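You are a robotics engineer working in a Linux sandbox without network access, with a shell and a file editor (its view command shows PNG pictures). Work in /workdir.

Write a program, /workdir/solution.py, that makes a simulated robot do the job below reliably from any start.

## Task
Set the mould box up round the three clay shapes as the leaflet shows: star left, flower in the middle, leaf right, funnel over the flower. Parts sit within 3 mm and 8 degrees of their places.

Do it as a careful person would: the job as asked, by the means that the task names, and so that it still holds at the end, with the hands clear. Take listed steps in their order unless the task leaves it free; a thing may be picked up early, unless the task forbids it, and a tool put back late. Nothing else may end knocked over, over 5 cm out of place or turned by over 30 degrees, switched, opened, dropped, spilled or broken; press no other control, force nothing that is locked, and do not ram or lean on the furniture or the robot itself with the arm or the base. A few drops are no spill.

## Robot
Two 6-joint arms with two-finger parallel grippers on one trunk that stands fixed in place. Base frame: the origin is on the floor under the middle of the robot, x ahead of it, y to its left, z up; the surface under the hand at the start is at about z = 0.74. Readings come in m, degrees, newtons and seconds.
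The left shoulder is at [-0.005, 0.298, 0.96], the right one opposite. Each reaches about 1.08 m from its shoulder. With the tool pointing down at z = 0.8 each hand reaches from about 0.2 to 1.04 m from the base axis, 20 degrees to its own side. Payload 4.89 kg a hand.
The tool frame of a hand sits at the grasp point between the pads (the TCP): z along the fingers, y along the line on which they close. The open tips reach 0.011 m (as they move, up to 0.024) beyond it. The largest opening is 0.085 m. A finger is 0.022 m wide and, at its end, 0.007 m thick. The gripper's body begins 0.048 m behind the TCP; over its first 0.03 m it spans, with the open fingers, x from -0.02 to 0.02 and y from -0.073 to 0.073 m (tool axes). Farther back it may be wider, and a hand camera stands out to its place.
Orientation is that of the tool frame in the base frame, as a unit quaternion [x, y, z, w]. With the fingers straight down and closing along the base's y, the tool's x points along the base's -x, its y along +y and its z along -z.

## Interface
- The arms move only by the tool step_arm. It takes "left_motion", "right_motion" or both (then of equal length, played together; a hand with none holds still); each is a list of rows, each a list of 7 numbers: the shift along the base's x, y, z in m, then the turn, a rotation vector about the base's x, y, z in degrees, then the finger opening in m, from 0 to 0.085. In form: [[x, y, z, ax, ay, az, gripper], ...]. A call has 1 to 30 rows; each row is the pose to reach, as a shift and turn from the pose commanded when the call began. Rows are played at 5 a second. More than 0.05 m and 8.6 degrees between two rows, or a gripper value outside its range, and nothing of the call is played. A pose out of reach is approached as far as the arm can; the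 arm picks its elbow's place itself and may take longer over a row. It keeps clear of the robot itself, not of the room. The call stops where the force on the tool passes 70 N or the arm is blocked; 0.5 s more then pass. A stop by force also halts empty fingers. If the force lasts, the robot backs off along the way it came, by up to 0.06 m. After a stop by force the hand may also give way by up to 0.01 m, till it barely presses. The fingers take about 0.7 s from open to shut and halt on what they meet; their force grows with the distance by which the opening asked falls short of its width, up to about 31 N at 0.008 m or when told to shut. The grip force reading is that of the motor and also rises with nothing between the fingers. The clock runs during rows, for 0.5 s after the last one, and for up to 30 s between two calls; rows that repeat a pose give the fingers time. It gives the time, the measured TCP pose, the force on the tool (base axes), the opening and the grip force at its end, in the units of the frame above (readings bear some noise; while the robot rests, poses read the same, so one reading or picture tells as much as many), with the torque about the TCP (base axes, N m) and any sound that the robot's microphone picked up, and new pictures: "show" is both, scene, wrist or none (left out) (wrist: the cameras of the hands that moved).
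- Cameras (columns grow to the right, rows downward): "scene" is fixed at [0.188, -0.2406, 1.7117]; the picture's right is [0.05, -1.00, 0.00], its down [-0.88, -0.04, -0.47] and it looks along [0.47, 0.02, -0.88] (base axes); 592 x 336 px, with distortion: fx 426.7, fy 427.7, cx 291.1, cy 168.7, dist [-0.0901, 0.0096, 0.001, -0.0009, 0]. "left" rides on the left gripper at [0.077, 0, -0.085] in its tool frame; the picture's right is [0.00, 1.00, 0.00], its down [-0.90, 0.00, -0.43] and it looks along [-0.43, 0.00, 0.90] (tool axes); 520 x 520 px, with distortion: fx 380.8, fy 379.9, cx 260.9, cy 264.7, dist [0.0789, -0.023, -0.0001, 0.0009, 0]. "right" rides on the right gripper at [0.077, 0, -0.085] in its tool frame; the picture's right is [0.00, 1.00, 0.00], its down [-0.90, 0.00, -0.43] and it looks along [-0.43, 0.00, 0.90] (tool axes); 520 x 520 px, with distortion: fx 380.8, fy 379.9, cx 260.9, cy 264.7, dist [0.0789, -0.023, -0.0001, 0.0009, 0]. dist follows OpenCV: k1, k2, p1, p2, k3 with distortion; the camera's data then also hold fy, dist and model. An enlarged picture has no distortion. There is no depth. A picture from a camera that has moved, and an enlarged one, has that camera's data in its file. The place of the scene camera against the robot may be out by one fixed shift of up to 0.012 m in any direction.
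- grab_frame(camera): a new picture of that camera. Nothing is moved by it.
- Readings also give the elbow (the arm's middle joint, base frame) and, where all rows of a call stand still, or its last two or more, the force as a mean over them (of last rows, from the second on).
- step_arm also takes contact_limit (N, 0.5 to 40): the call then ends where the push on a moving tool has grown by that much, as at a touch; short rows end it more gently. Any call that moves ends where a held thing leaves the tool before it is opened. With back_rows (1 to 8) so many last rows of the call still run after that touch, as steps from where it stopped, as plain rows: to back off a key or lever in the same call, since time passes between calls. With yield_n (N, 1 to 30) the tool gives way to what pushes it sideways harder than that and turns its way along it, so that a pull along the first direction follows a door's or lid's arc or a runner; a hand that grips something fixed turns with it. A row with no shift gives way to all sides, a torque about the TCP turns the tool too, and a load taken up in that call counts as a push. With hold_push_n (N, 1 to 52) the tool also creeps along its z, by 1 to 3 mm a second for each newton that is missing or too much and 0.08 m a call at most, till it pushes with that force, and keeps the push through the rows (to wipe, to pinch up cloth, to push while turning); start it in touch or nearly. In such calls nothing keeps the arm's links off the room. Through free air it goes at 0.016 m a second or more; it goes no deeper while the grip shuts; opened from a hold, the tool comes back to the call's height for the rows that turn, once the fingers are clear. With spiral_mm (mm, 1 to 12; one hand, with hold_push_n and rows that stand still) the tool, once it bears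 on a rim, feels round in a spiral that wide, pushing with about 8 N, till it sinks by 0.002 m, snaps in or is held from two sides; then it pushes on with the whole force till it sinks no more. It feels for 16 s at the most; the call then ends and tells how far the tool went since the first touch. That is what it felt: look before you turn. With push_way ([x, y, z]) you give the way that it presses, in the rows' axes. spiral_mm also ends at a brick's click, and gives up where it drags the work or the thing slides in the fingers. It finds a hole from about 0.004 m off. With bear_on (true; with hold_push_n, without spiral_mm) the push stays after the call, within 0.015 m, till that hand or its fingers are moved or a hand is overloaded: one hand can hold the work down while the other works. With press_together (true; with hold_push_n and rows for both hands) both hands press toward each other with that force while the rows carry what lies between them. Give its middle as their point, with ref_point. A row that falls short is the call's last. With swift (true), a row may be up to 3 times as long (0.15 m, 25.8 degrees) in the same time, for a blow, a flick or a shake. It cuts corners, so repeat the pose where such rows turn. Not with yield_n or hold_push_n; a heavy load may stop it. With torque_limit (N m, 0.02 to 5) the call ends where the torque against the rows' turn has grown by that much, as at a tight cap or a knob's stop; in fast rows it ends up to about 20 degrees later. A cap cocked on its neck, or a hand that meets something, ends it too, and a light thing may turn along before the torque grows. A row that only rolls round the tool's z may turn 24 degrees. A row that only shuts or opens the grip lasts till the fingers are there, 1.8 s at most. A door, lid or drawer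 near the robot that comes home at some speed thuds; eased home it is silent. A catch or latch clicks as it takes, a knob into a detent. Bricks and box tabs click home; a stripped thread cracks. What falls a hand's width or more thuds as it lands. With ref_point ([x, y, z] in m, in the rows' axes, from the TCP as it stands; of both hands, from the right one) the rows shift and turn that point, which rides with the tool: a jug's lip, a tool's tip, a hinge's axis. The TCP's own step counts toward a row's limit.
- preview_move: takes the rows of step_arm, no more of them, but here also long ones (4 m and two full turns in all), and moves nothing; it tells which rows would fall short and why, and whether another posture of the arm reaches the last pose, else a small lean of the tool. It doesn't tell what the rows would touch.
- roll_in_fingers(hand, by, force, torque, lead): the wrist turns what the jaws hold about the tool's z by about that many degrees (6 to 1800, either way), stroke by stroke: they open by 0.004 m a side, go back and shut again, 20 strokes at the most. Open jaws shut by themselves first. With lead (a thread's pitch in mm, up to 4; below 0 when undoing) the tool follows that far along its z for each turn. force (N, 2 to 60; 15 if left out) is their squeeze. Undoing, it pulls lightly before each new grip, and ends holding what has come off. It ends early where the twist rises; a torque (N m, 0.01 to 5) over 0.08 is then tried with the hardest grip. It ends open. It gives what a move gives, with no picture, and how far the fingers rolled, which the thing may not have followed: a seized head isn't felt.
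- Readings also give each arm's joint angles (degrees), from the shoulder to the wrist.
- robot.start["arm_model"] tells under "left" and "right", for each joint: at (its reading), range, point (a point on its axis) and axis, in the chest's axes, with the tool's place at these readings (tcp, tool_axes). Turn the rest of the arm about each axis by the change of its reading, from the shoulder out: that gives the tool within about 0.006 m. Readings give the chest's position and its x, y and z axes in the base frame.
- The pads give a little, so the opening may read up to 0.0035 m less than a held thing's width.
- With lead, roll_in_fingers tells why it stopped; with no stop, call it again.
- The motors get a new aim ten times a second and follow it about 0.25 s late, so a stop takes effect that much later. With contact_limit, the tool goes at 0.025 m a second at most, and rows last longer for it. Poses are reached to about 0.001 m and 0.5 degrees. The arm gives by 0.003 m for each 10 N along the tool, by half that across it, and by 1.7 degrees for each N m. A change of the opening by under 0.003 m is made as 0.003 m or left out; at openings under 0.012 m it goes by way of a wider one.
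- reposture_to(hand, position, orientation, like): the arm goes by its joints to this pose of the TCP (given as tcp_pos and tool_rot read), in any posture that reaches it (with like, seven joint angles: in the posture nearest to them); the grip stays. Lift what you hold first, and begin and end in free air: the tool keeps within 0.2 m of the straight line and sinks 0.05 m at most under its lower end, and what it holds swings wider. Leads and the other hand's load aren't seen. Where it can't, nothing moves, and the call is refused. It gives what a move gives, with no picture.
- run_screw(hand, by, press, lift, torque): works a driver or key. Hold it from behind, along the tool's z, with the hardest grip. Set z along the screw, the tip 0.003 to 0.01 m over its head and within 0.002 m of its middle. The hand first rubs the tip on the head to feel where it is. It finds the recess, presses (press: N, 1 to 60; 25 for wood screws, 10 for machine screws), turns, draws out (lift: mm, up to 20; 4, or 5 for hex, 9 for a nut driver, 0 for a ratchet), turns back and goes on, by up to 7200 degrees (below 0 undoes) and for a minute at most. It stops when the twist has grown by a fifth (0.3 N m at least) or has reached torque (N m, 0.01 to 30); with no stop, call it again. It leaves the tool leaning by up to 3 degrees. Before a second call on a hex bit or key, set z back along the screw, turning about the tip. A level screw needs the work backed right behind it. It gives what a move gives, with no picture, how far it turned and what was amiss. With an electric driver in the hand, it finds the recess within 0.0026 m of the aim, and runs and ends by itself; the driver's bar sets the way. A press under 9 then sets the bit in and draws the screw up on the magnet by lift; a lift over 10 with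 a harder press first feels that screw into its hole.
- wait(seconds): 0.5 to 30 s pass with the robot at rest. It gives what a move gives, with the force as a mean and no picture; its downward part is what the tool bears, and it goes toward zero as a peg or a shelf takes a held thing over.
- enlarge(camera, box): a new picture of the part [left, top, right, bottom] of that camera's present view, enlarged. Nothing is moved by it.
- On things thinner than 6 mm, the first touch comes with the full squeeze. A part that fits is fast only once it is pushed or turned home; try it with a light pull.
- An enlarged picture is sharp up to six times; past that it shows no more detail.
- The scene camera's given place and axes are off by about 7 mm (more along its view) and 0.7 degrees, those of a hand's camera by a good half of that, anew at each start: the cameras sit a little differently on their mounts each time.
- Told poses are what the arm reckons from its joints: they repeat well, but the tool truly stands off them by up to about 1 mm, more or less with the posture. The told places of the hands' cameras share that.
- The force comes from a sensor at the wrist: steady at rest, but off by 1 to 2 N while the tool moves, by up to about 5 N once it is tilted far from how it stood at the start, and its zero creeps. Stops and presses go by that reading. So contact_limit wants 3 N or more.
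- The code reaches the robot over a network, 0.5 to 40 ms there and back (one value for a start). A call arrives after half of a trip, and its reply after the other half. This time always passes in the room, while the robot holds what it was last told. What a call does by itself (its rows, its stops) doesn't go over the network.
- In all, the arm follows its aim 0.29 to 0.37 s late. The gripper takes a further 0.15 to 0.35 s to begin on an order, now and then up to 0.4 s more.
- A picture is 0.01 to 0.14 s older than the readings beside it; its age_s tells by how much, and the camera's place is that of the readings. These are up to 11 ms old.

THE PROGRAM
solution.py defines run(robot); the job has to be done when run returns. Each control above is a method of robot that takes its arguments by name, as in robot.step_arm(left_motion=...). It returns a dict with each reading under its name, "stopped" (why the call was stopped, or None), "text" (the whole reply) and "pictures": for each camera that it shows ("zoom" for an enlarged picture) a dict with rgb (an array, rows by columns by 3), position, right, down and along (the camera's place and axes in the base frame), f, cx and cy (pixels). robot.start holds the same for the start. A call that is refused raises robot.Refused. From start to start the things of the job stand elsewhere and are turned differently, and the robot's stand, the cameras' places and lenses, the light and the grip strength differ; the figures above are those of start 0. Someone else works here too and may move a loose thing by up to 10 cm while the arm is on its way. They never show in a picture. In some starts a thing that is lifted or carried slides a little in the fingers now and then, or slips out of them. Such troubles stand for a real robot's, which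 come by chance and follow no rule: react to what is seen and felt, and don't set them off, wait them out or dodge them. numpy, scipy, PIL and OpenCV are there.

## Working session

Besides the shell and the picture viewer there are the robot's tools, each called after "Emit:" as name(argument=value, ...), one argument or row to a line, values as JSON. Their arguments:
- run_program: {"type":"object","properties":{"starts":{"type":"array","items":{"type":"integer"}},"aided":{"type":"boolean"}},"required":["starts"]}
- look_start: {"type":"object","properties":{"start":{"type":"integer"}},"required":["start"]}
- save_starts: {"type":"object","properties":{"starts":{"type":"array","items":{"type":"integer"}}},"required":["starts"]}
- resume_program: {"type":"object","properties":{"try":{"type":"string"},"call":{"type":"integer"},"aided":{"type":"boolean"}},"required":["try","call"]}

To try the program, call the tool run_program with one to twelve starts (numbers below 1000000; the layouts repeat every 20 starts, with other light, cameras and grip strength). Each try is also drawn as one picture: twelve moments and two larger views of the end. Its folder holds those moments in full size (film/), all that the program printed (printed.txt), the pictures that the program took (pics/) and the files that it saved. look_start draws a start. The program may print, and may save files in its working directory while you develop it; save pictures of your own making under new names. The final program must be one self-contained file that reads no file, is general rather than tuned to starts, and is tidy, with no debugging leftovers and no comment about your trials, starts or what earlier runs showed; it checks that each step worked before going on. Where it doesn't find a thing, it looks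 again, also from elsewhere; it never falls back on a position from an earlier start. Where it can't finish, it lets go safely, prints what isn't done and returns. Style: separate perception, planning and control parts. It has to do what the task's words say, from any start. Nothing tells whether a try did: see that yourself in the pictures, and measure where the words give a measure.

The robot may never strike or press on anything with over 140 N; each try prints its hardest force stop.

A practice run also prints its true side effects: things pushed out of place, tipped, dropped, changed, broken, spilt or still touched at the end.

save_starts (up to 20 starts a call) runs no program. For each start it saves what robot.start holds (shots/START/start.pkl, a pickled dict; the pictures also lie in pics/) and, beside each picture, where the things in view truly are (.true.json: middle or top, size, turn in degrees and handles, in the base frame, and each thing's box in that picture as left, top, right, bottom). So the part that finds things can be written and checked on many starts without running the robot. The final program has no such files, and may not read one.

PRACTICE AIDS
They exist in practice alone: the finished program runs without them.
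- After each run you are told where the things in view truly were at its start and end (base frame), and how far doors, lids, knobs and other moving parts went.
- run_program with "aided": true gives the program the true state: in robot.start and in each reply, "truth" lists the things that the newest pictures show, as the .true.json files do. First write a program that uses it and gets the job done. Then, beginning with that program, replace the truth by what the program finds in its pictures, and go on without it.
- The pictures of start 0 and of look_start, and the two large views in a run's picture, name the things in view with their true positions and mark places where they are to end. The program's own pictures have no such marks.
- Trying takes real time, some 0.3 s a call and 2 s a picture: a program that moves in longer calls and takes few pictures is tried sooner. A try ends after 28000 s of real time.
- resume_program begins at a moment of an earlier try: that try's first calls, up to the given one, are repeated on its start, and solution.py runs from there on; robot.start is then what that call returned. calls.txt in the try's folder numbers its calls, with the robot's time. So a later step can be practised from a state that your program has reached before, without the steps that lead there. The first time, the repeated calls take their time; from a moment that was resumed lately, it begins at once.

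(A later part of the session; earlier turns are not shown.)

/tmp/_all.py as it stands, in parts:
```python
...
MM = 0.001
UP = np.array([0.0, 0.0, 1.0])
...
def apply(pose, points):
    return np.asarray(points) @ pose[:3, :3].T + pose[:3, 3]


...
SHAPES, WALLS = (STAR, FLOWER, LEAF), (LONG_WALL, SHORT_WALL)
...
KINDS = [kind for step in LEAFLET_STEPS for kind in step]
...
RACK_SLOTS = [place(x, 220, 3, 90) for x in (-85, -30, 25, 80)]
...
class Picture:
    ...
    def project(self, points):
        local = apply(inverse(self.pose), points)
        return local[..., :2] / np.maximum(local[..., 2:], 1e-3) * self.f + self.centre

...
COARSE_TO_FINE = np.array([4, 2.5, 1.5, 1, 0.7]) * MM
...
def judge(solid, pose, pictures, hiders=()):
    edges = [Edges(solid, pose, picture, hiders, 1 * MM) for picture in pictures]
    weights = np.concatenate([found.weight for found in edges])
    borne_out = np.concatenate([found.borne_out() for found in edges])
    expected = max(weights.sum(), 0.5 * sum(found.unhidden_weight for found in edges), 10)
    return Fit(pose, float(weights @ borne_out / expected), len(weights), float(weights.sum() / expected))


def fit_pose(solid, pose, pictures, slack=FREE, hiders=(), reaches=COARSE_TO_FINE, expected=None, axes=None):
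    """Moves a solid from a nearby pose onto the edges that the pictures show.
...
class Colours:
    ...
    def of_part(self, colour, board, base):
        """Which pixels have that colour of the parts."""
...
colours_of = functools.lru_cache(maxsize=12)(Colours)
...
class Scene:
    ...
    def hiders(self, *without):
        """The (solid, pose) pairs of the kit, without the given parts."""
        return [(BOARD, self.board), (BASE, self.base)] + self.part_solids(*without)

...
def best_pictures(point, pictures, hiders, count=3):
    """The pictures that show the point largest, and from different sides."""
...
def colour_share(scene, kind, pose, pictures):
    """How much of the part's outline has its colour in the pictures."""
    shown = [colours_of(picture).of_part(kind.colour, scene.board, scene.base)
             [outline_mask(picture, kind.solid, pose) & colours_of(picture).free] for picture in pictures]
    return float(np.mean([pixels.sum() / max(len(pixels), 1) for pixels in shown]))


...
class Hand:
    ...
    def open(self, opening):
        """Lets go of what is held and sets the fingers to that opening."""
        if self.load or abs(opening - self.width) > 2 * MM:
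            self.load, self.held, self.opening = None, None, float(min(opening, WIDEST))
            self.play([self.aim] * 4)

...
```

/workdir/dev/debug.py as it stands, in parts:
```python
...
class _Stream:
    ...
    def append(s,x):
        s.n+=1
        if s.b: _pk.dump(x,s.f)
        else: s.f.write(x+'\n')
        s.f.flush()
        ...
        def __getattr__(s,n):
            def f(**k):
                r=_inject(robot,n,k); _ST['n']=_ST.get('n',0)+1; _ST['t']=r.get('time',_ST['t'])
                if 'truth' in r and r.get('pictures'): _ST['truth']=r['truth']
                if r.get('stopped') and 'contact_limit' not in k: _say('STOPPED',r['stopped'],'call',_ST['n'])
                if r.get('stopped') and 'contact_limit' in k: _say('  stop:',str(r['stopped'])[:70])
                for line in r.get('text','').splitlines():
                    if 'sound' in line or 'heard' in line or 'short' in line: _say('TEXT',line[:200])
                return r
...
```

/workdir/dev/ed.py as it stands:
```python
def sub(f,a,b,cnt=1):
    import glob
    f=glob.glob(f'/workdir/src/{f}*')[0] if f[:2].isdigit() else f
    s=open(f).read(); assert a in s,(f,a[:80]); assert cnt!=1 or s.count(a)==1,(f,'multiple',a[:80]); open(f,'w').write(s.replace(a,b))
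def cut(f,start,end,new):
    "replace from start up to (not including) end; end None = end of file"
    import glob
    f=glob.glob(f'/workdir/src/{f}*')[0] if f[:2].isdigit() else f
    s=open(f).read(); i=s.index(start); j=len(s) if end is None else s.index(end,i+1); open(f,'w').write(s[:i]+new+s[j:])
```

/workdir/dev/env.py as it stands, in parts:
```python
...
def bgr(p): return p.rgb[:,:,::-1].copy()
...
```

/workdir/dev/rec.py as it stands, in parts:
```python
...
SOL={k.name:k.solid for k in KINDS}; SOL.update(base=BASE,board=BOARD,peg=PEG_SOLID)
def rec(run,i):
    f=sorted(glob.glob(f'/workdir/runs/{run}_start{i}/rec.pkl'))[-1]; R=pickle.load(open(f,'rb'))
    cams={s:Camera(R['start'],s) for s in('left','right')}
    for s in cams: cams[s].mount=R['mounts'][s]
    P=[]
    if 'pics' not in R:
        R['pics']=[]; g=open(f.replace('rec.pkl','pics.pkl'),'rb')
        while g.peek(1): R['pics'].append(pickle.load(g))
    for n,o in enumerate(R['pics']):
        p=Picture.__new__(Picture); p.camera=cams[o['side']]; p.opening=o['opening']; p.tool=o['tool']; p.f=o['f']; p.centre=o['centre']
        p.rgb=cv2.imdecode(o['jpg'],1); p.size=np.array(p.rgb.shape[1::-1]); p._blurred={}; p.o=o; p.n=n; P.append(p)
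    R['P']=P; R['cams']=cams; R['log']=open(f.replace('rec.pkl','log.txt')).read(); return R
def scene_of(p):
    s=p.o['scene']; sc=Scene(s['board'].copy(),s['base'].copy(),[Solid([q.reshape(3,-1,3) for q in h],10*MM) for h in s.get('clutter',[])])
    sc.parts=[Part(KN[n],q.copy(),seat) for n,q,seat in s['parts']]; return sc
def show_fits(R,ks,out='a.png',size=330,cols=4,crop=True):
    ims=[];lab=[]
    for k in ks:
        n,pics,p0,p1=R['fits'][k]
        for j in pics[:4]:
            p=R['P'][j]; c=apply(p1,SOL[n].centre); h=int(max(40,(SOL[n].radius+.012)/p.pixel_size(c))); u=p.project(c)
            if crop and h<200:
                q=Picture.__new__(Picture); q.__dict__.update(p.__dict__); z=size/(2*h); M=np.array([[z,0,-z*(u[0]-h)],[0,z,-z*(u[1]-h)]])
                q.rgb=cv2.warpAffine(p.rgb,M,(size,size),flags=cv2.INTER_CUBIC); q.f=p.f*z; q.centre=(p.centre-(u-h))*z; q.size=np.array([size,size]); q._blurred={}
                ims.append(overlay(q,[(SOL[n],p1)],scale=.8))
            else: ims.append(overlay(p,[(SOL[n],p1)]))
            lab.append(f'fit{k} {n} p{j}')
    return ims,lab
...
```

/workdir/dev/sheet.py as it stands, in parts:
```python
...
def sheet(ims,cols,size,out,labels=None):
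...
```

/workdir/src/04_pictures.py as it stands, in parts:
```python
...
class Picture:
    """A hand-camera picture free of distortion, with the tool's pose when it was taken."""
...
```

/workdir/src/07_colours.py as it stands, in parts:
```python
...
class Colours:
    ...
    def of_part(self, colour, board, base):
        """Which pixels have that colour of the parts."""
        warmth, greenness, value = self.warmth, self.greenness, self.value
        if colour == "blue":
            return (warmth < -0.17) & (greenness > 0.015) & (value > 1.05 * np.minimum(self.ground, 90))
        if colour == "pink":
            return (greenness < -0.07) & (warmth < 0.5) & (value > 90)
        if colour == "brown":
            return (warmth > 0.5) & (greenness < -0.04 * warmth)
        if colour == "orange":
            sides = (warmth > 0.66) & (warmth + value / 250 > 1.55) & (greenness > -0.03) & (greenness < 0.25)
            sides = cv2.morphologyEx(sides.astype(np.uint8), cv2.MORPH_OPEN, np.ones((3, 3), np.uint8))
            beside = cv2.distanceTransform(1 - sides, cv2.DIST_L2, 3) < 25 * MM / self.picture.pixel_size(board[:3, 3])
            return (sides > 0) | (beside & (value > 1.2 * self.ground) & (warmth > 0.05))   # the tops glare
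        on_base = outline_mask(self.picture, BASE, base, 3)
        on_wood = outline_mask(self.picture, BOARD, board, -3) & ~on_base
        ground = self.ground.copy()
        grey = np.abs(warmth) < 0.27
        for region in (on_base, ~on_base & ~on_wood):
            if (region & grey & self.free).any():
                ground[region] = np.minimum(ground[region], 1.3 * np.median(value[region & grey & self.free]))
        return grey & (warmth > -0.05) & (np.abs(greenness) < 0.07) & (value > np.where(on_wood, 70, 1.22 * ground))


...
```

```bash
cd /workdir/dev; python3 - <<'P'
from rec import *
R=rec('016',36)
ims=[];lab=[]
for n in (109,110,111,155,157,163,164,200,201,202,218,219):
    p=R['P'][n]; ims.append(bgr(p)); lab.append(f'p{n}')
sheet(ims,4,420,'a.png',lab)
for n in (109,110,111,200,201,202):
    print(n,[(t['name'],t['centre'],t['tilt'],t['yaw']) for t in R['P'][n].o['truth'] if 'wall' in t['name']])
P
```

```text
109 [('long blue wall', [0.719, -0.031, 0.788], 0, -90.0), ('long blue wall', [0.684, 0.143, 0.79], 10, -90.0), ('short blue wall', [0.748, 0.19, 0.781], 0, -90.0), ('short blue wall', [0.638, 0.19, 0.781], 0, -90.0)]
110 [('long blue wall', [0.719, -0.031, 0.788], 0, -90.0), ('long blue wall', [0.684, 0.143, 0.79], 10, -90.0), ('short blue wall', [0.748, 0.19, 0.781], 0, -90.0), ('short blue wall', [0.638, 0.19, 0.781], 0, -90.0)]
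111 [('long blue wall', [0.719, -0.031, 0.788], 0, -90.0), ('long blue wall', [0.684, 0.143, 0.79], 10, -90.0), ('short blue wall', [0.748, 0.19, 0.781], 0, -90.0), ('short blue wall', [0.638, 0.19, 0.781], 0, -90.0)]
200 [('long blue wall', [0.719, -0.03, 0.788], 0, -90.0), ('long blue wall', [0.637, -0.029, 0.788], 0, -90.0), ('short blue wall', [0.785, 0.179, 0.764], 108, -86.0), ('short blue wall', [0.678, 0.038, 0.788], 0, -180.0)]
201 [('long blue wall', [0.719, -0.03, 0.788], 0, -90.0), ('long blue wall', [0.637, -0.029, 0.788], 0, -90.0), ('short blue wall', [0.785, 0.179, 0.764], 108, -86.0), ('short blue wall', [0.678, 0.038, 0.788], 0, -180.0)]
202 [('long blue wall', [0.719, -0.03, 0.788], 0, -90.0), ('long blue wall', [0.637, -0.029, 0.788], 0, -90.0), ('short blue wall', [0.785, 0.179, 0.764], 108, -86.0), ('short blue wall', [0.678, 0.038, 0.788], 0, -180.0)]
```

View /workdir/dev/a.png

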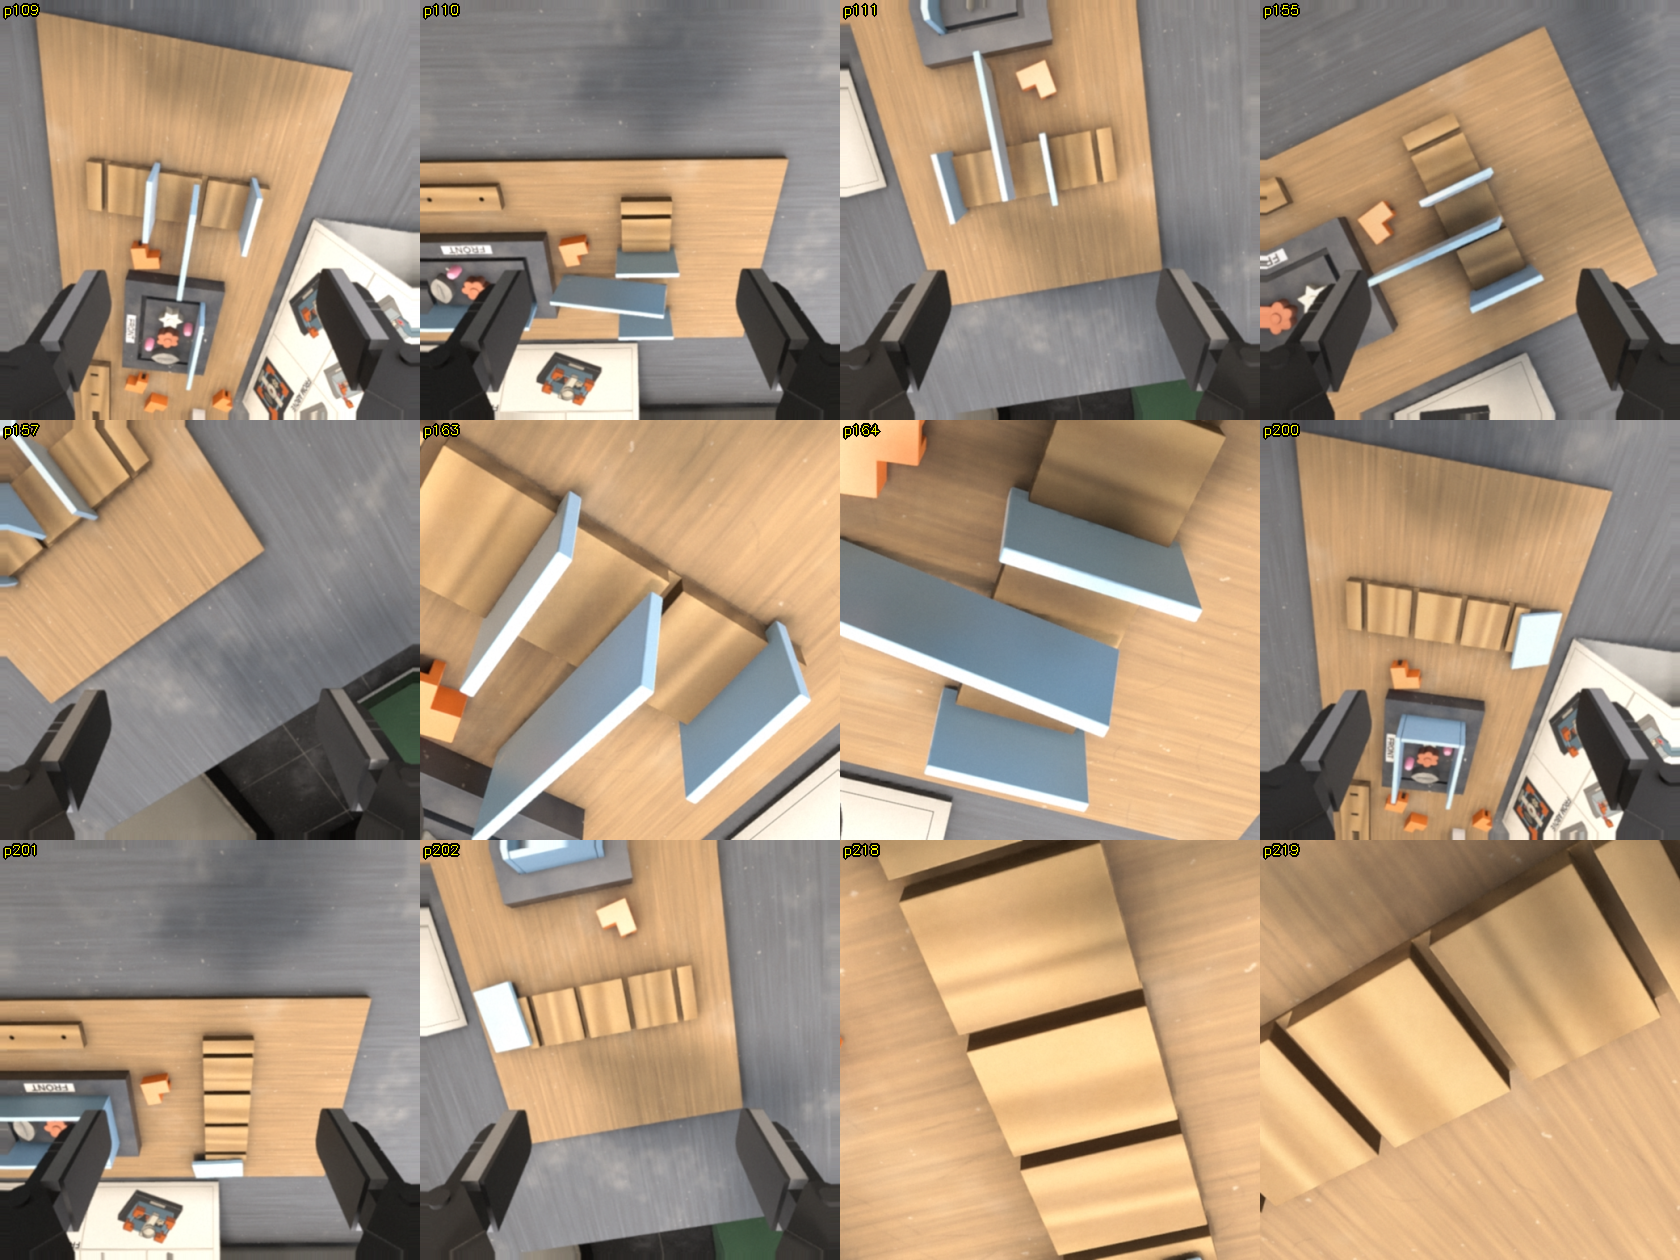

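```bash
cd /workdir/dev; cat > w1.py <<'P'
from rec import *
import itertools, multiprocessing as mp
def surveys(R):
    out=[]
    for k,g in itertools.groupby(R['P'],key=lambda p:p.o['where']):
        g=list(g)
        if k=='survey': out.append(g)
    return out
def truth_of(g):
    T=[]
    for p in g:
        for t in p.o['truth'] or []:
            if not any(u['name']==t['name'] and np.linalg.norm(np.array(u['centre'])-t['centre'])<.004 for u in T): T.append(t)
    return T
def job(f):
    run,i=f.split('/')[-1].split('_start'); R=rec(run,i); out=[]
    for g in surveys(R):
        g=g[:9]; sc=scene_of(g[-1]); T=truth_of(g)
        slack = np.r_[1 * MM, 10 * MM, 1 * MM, np.radians([2, 2, 1])]
        for slot in RACK_SLOTS:
            pose=sc.board@slot
            sc.parts=[q for q in sc.parts if q.seat is not None]
            views=best_pictures(pose[:3,3]+.05*UP,g,sc.hiders(),4)
            if not views: continue
            fit,kind=max(((fit_pose(k.solid,pose,views,slack,sc.hiders(),COARSE_TO_FINE[1:]),k) for k in WALLS),key=lambda p:p[0].support)
            c=apply(fit.pose,kind.solid.centre)
            ok=any(kind.name.split()[0] in t['name'] and 'wall' in t['name'] and np.linalg.norm(c-t['centre'])<.006 for t in T)
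            out.append((run,i,g[0].n,kind.name,ok,round(fit.support,2),round(colour_share(sc,kind,fit.pose,views),2)))
    return out
if __name__=='__main__':
    fs=sorted(glob.glob('/workdir/runs/01[3456]_start*'))
    with mp.Pool(8) as pool: res=sum(pool.map(job,fs,1),[])
    for ok in (True,False):
        a=np.array([r[5:] for r in res if r[4]==ok]); print(ok,len(a),'sup',np.percentile(a[:,0],[0,2,10,50,90,98,100]),'col',np.percentile(a[:,1],[0,2,10,50,90,98,100]))
    print([r for r in res if not r[4] and r[5]>.45])
    print(sorted([r for r in res if r[4]],key=lambda r:r[6])[:8])
P
nproc; time python3 w1.py
```

```text
Shell command timed out.
Tool interaction exceeded 880.0 seconds.
```

```bash

```

```text
(no output)
```

```bash
nproc; free -g; ps aux | grep -c python; ps aux | grep w1.py | head -3; df -h /workdir | tail -1; cat /sys/fs/cgroup/memory.max 2>/dev/null
```

```text
2
               total        used        free      shared  buff/cache   available
Mem:               3           0           3           0           0           3
Swap:              0           0           0
2
agent     1291  0.0  0.0   4320  2676 ?        S    05:48   0:00 grep w1.py
/dev/vda        252G  6.2G   75G   8% /
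```

```bash
cd /workdir/dev; python3 - <<'P'
s=open('rec.py').read()
s=s.replace("def rec(run,i):","class LazyPicture(Picture):\n    def __getattr__(s,n):\n        if n=='rgb': s.rgb=cv2.imdecode(s.o['jpg'],1); return s.rgb\n        if n=='size': return np.array(s.rgb.shape[1::-1])\n        raise AttributeError(n)\n    def forget(s): s.__dict__.pop('rgb',None); s._blurred={}\ndef rec(run,i):")
s=s.replace("p=Picture.__new__(Picture); p.camera=cams","p=LazyPicture.__new__(LazyPicture); p.camera=cams")
s=s.replace("p.rgb=cv2.imdecode(o['jpg'],1); p.size=np.array(p.rgb.shape[1::-1]); p._blurred={}; p.o=o","p._blurred={}; p.o=o")
s=s.replace("q=Picture.__new__(Picture); q.__dict__.update(p.__dict__)","p.rgb; q=Picture.__new__(Picture); q.__dict__.update(p.__dict__)")
open('rec.py','w').write(s)
s=open('w1.py').read()
s=s.replace("    return out\nif __name__","        for p in g: p.forget()\n    return out\nif __name__").replace("mp.Pool(8)","mp.Pool(2,maxtasksperchild=1)")
open('w1.py','w').write(s)
P
cat ../src/04_pictures.py; time timeout 500 python3 w1.py
```

```text
# =============================================================================================
# Perception: pictures
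# =============================================================================================

class Camera:
    """A hand camera: its lens, and its mount in the tool frame as told and as calibrated."""

    def __init__(self, start, side):
        data = start["pictures"][side]
        tool = rigid(Rotation.from_quat(start[side + "_tool_rot"]).as_matrix(), start[side + "_tcp_pos"])
        self.told_mount = inverse(tool) @ rigid(camera_axes(data), data["position"])
        self.mount = self.told_mount.copy()
        self.f, self.centre = data["f"], np.array([data["cx"], data["cy"]])
        self.size = np.array(data["rgb"].shape[1::-1])


def camera_axes(data):
    return Rotation.from_matrix(np.stack([data["right"], data["down"], data["along"]], 1)).as_matrix()


class Picture:
    """A hand-camera picture free of distortion, with the tool's pose when it was taken."""

    def __init__(self, data, camera, tcp, opening):
        self.camera, self.opening = camera, opening
        self.tool = rigid(camera_axes(data) @ camera.told_mount[:3, :3].T, tcp)
        self.f, self.centre = float(data["f"]), np.array([data["cx"], data["cy"]], float)
        self.rgb = np.asarray(data["rgb"], np.uint8)
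        if data.get("dist") is not None:
            lens = np.array([[self.f, 0, self.centre[0]], [0, data.get("fy", self.f), self.centre[1]], [0, 0, 1]])
            ideal = np.array([[self.f, 0, self.centre[0]], [0, self.f, self.centre[1]], [0, 0, 1]])
            maps = cv2.initUndistortRectifyMap(lens, np.asarray(data["dist"], float), None, ideal,
                                               self.rgb.shape[1::-1], cv2.CV_32FC1)
            self.rgb = cv2.remap(self.rgb, *maps, cv2.INTER_LINEAR, borderMode=cv2.BORDER_REPLICATE)
        self.size = np.array(self.rgb.shape[1::-1])

    @property
    def pose(self):
        return self.tool @ self.camera.mount

    def project(self, points):
        local = apply(inverse(self.pose), points)
        return local[..., :2] / np.maximum(local[..., 2:], 1e-3) * self.f + self.centre

    def rays(self, pixels):
        flat = (np.asarray(pixels, float) - self.centre) / self.f
        return np.concatenate([flat, np.ones_like(flat[..., :1])], -1) @ self.pose[:3, :3].T

    def on_level(self, pixels, z):
        """Where the pixels' rays meet the horizontal plane at height z."""
        eye, rays = self.pose[:3, 3], self.rays(pixels)
        return eye + rays * (z - eye[2]) / np.minimum(rays[..., 2:], -1e-3)

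    def pixel_size(self, point):
        """The length that one pixel spans at that point."""
        return max(apply(inverse(self.pose), point)[2], 0.02) / self.f

    def holds(self, pixels, border=3):
        return np.all((pixels >= border) & (pixels < self.size - border), axis=-1)

    def blurred(self, sigma):
        return blurred_picture(self, 2 ** (round(2 * np.log2(sigma)) / 2))

    def behind_fingers(self, points, margin=1.2 * MM):
        to_tool = inverse(self.tool)
        fingers = gripper_at(self.opening, fingers_only=True)
        return fingers.hides(apply(to_tool, points), self.camera.mount[:3, 3], margin)


@functools.lru_cache(maxsize=14)
def blurred_picture(picture, sigma):
    return cv2.GaussianBlur(picture.rgb.astype(np.float32), (0, 0), sigma)


def sample(image, pixels):
    pixels = np.asarray(pixels, np.float32)
    grid = pixels.reshape(len(pixels), -1, 2)
    values = cv2.remap(image, grid[..., 0], grid[..., 1], cv2.INTER_LINEAR, borderMode=cv2.BORDER_REPLICATE)
    return values.reshape(pixels.shape[:-1] + image.shape[2:])
True 538 sup [0.55  0.58  0.8   0.9   0.943 0.97  1.   ] col [0.01  0.04  0.14  0.29  0.49  0.533 0.68 ]
False 206 sup [0.08  0.13  0.15  0.215 0.37  0.439 0.77 ] col [0.    0.    0.    0.    0.    0.057 0.35 ]
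[('015', '25', 124, 'long wall', False, 0.77, 0.35), ('016', '37', 119, 'short wall', False, 0.54, 0.17)]
[('015', '22', 160, 'short wall', True, 0.77, 0.01), ('016', '36', 79, 'long wall', True, 0.88, 0.01), ('016', '36', 109, 'short wall', True, 0.78, 0.01), ('014', '20', 12, 'short wall', True, 0.96, 0.02), ('015', '22', 160, 'short wall', True, 0.74, 0.02), ('013', '14', 12, 'short wall', True, 0.95, 0.03), ('016', '40', 33, 'long wall', True, 0.95, 0.03), ('014', '22', 33, 'long wall', True, 0.92, 0.04)]
real	0m33.727s
user	0m58.032s
sys	0m4.156s
```

```bash
cd /workdir/dev; cat > w2.py <<'P'
from w1 import *
ims=[];lab=[]
for run,i,n0 in (('015',22,160),('016',36,79),('014',20,12),('013',14,12),('016',40,33),('015',25,124)):
    R=rec(run,i); g=R['P'][n0:n0+9]; sc=scene_of(g[-1])
    for p in g[:3]:
        C=colours_of(p); m=C.of_part('blue',sc.board,sc.base); im=bgr(p); a=im.copy(); a[m]=(0,0,255); 
        ims+= [im,a]; lab+=[f'{i} p{p.n}','']
sheet(ims,6,300,'a.png',lab)
P
timeout 300 python3 w2.py
```

```text
(no output)
```

View /workdir/dev/a.png

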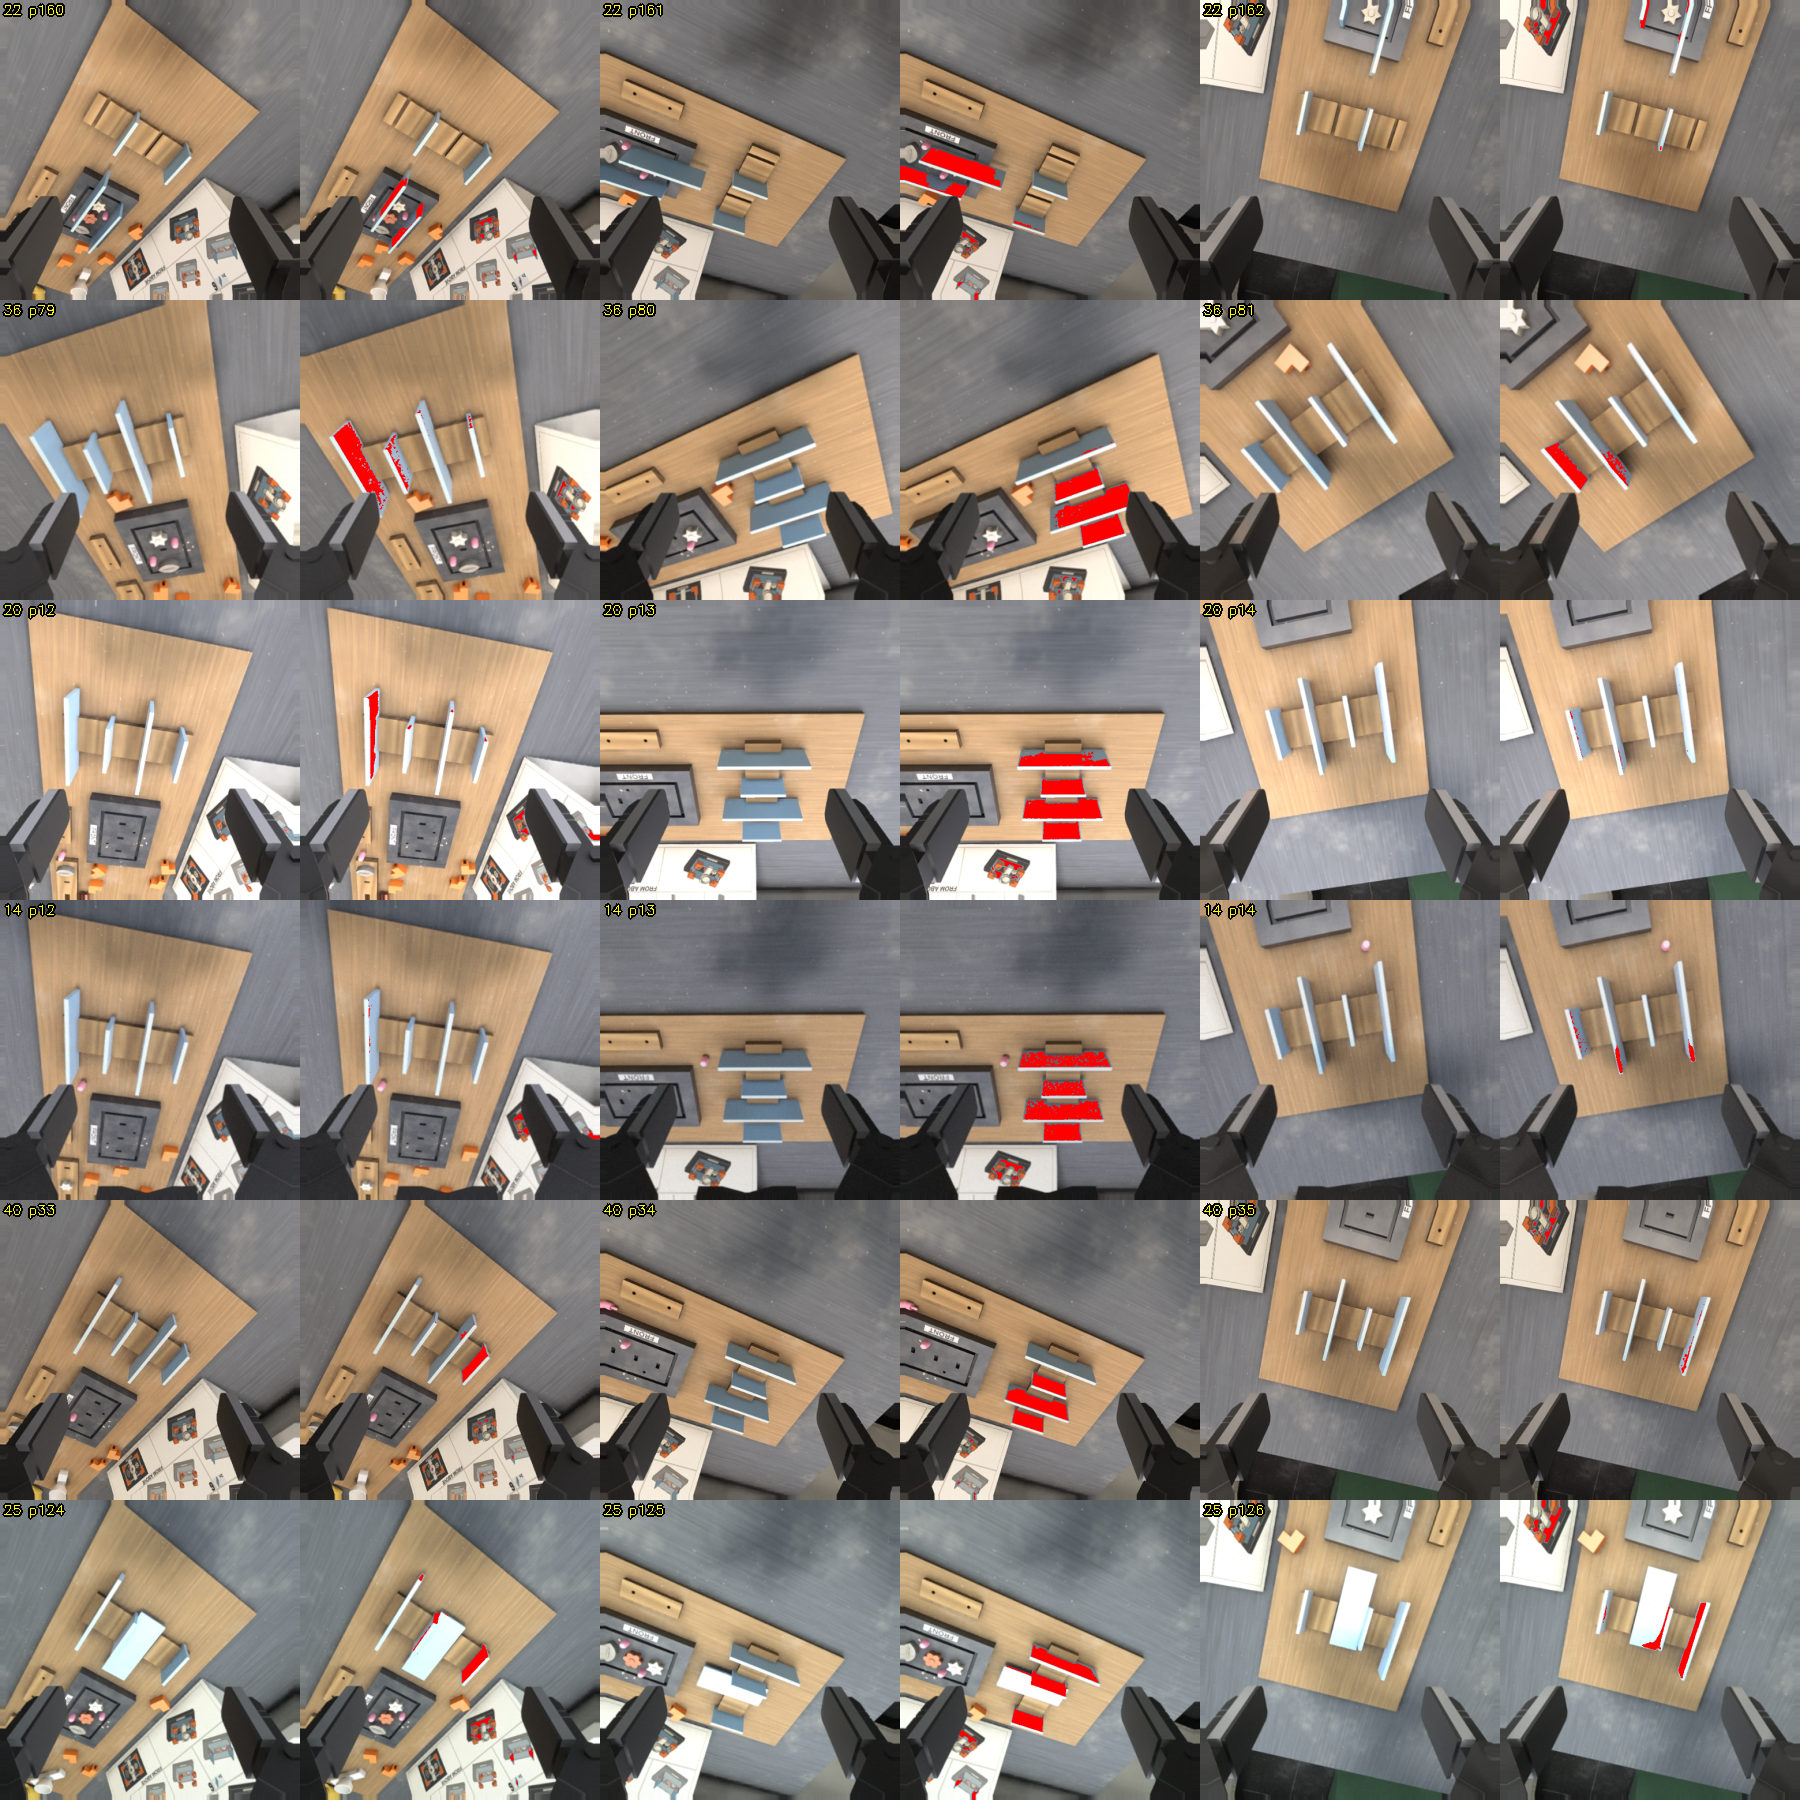

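```bash
cd /workdir/dev; python3 - <<'P'
from ed import *
sub('07','''        if colour == "blue":
            return (warmth < -0.17) & (greenness > 0.015) & (value > 1.05 * np.minimum(self.ground, 90))
''','')
sub('07','''        return grey & (warmth > -0.05) & (np.abs(greenness) < 0.07) & (value > np.where(on_wood, 70, 1.22 * ground))
''','''        light = (np.abs(greenness) < 0.07) & (value > np.where(on_wood, 70, 1.22 * ground))
        if colour == "pale":
            return light & grey & (warmth > -0.05)
        tinted = (warmth < -0.17) & (greenness > 0.015) & (value > 1.05 * np.minimum(self.ground, 90))
        return tinted | (light & (warmth < 0.08) & (greenness > -0.02))     # blue faces glare, or look grey
''')
P
timeout 300 python3 w2.py; timeout 400 python3 w1.py
```

```text
True 538 sup [0.55  0.58  0.8   0.9   0.943 0.97  1.   ] col [0.71 0.79 0.82 0.88 0.93 0.95 0.98]
False 206 sup [0.08  0.13  0.15  0.215 0.37  0.439 0.77 ] col [0.    0.    0.    0.    0.435 0.5   0.9  ]
[('015', '25', 124, 'long wall', False, 0.77, 0.9), ('016', '37', 119, 'short wall', False, 0.54, 0.72)]
[('015', '22', 160, 'short wall', True, 0.77, 0.71), ('016', '39', 108, 'short wall', True, 0.91, 0.72), ('015', '22', 160, 'short wall', True, 0.74, 0.75), ('014', '22', 33, 'short wall', True, 0.87, 0.77), ('015', '22', 24, 'short wall', True, 0.78, 0.78), ('013', '14', 63, 'short wall', True, 0.71, 0.79), ('014', '22', 33, 'short wall', True, 0.8, 0.79), ('014', '22', 67, 'short wall', True, 0.84, 0.79)]
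```

View /workdir/dev/a.png

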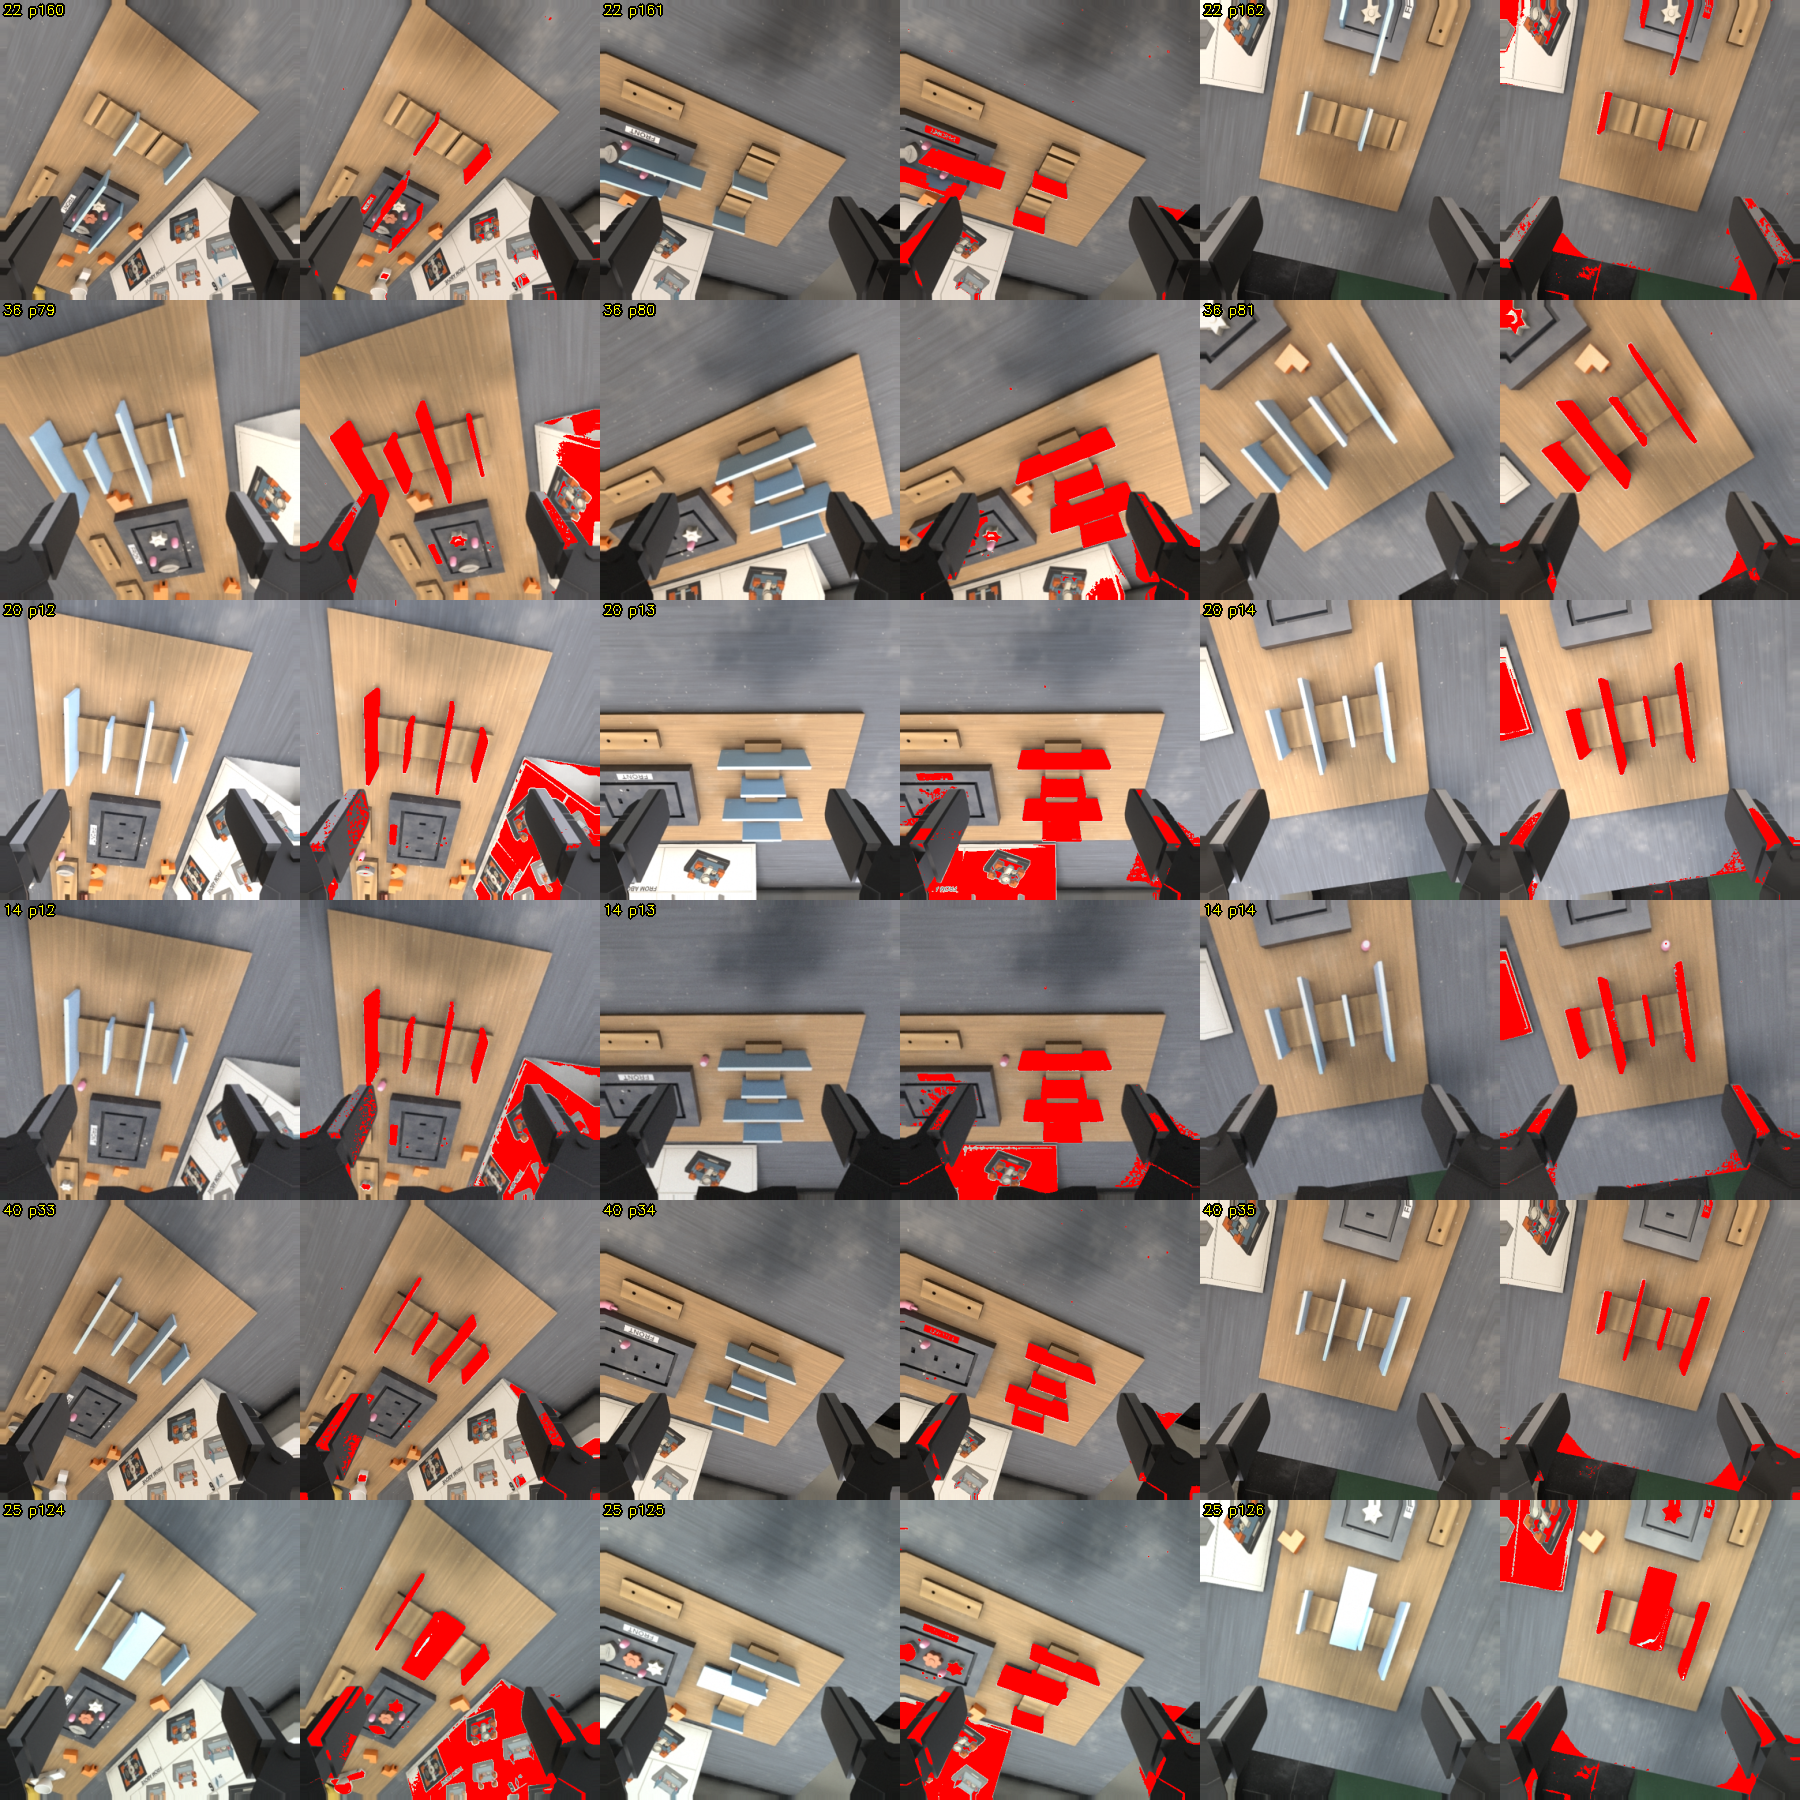

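```bash
cd /workdir/dev; cat > w3.py <<'P'
# colour shares of the measured parts in their close-ups and of known parts in survey pictures
from w1 import *
def job(f):
    run,i=f.split('/')[-1].split('_start'); R=rec(run,i); out=[]
    groups=[(k,list(g)) for k,g in itertools.groupby(R['P'],key=lambda p:p.o['where'])]
    for (k,g),(k2,g2) in zip(groups,groups[1:]):
        if k.endswith('advance/measure') and k2.endswith('take') and len(g)>=2:
            sc=scene_of(g2[0]); P=g[:2]
            q=min(sc.parts,key=lambda q:sum(np.linalg.norm(p.project(q.middle)-p.size/2) for p in P))
            T=truth_of(g); ok=any(q.kind.name.split()[-1] in t['name'] and np.linalg.norm(q.middle-t['centre'])<.005 for t in T)
            fit=judge(q.kind.solid,q.pose,P,sc.hiders(q))
            out.append((run,i,g[0].n,q.kind.name,ok,round(fit.support/fit.in_sight,2),round(colour_share(sc,q.kind,q.pose,P),2)))
            for p in g: p.forget()
    return out
if __name__=='__main__':
    fs=sorted(glob.glob('/workdir/runs/01[3456]_start*'))
    with mp.Pool(2,maxtasksperchild=1) as pool: res=sum(pool.map(job,fs,1),[])
    for k in KINDS:
        a=np.array([r[5:] for r in res if r[4] and r[3]==k.name]); print(k.name,len(a),'sup',np.percentile(a[:,0],[0,2,10,50,100]),'col',np.percentile(a[:,1],[0,2,10,50,100]))
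    print([r for r in res if not r[4]][:40])
    print([r for r in res if r[4] and r[5]<.7])
P
timeout 500 python3 w3.py
```

```text
stud 122 sup [0.47  0.814 0.861 0.93  0.98 ] col [0.33  0.754 0.88  0.97  0.99 ]
star 16 sup [0.85 0.85 0.86 0.88 0.93] col [0.48  0.495 0.6   0.69  0.89 ]
flower 12 sup [0.68  0.698 0.763 0.83  0.89 ] col [0.77  0.774 0.79  0.94  0.97 ]
leaf 18 sup [0.58  0.614 0.687 0.86  0.93 ] col [0.18  0.194 0.227 0.495 0.93 ]
long wall 70 sup [0.83 0.86 0.86 0.89 0.94] col [0.87 0.9  0.91 0.92 0.96]
short wall 67 sup [0.46  0.786 0.82  0.85  0.97 ] col [0.61  0.636 0.73  0.79  0.92 ]
clip 137 sup [0.8  0.9  0.93 0.96 0.98] col [0.35 0.38 0.45 0.65 0.97]
bridge 43 sup [0.77 0.77 0.79 0.82 0.87] col [0.7   0.725 0.88  0.96  1.   ]
[('015', '25', 133, 'long wall', False, 0.71, 0.88), ('015', '27', 42, 'stud', False, 0.76, 0.8), ('015', '34', 117, 'stud', False, 0.76, 0.74)]
[('013', '14', 39, 'leaf', True, 0.69, 0.56), ('013', '14', 72, 'flower', True, 0.68, 0.77), ('013', '16', 41, 'leaf', True, 0.58, 0.42), ('013', '9', 41, 'leaf', True, 0.68, 0.47), ('015', '29', 124, 'stud', True, 0.6, 0.95), ('016', '36', 291, 'short wall', True, 0.46, 0.61), ('016', '41', 235, 'stud', True, 0.47, 0.33)]
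```

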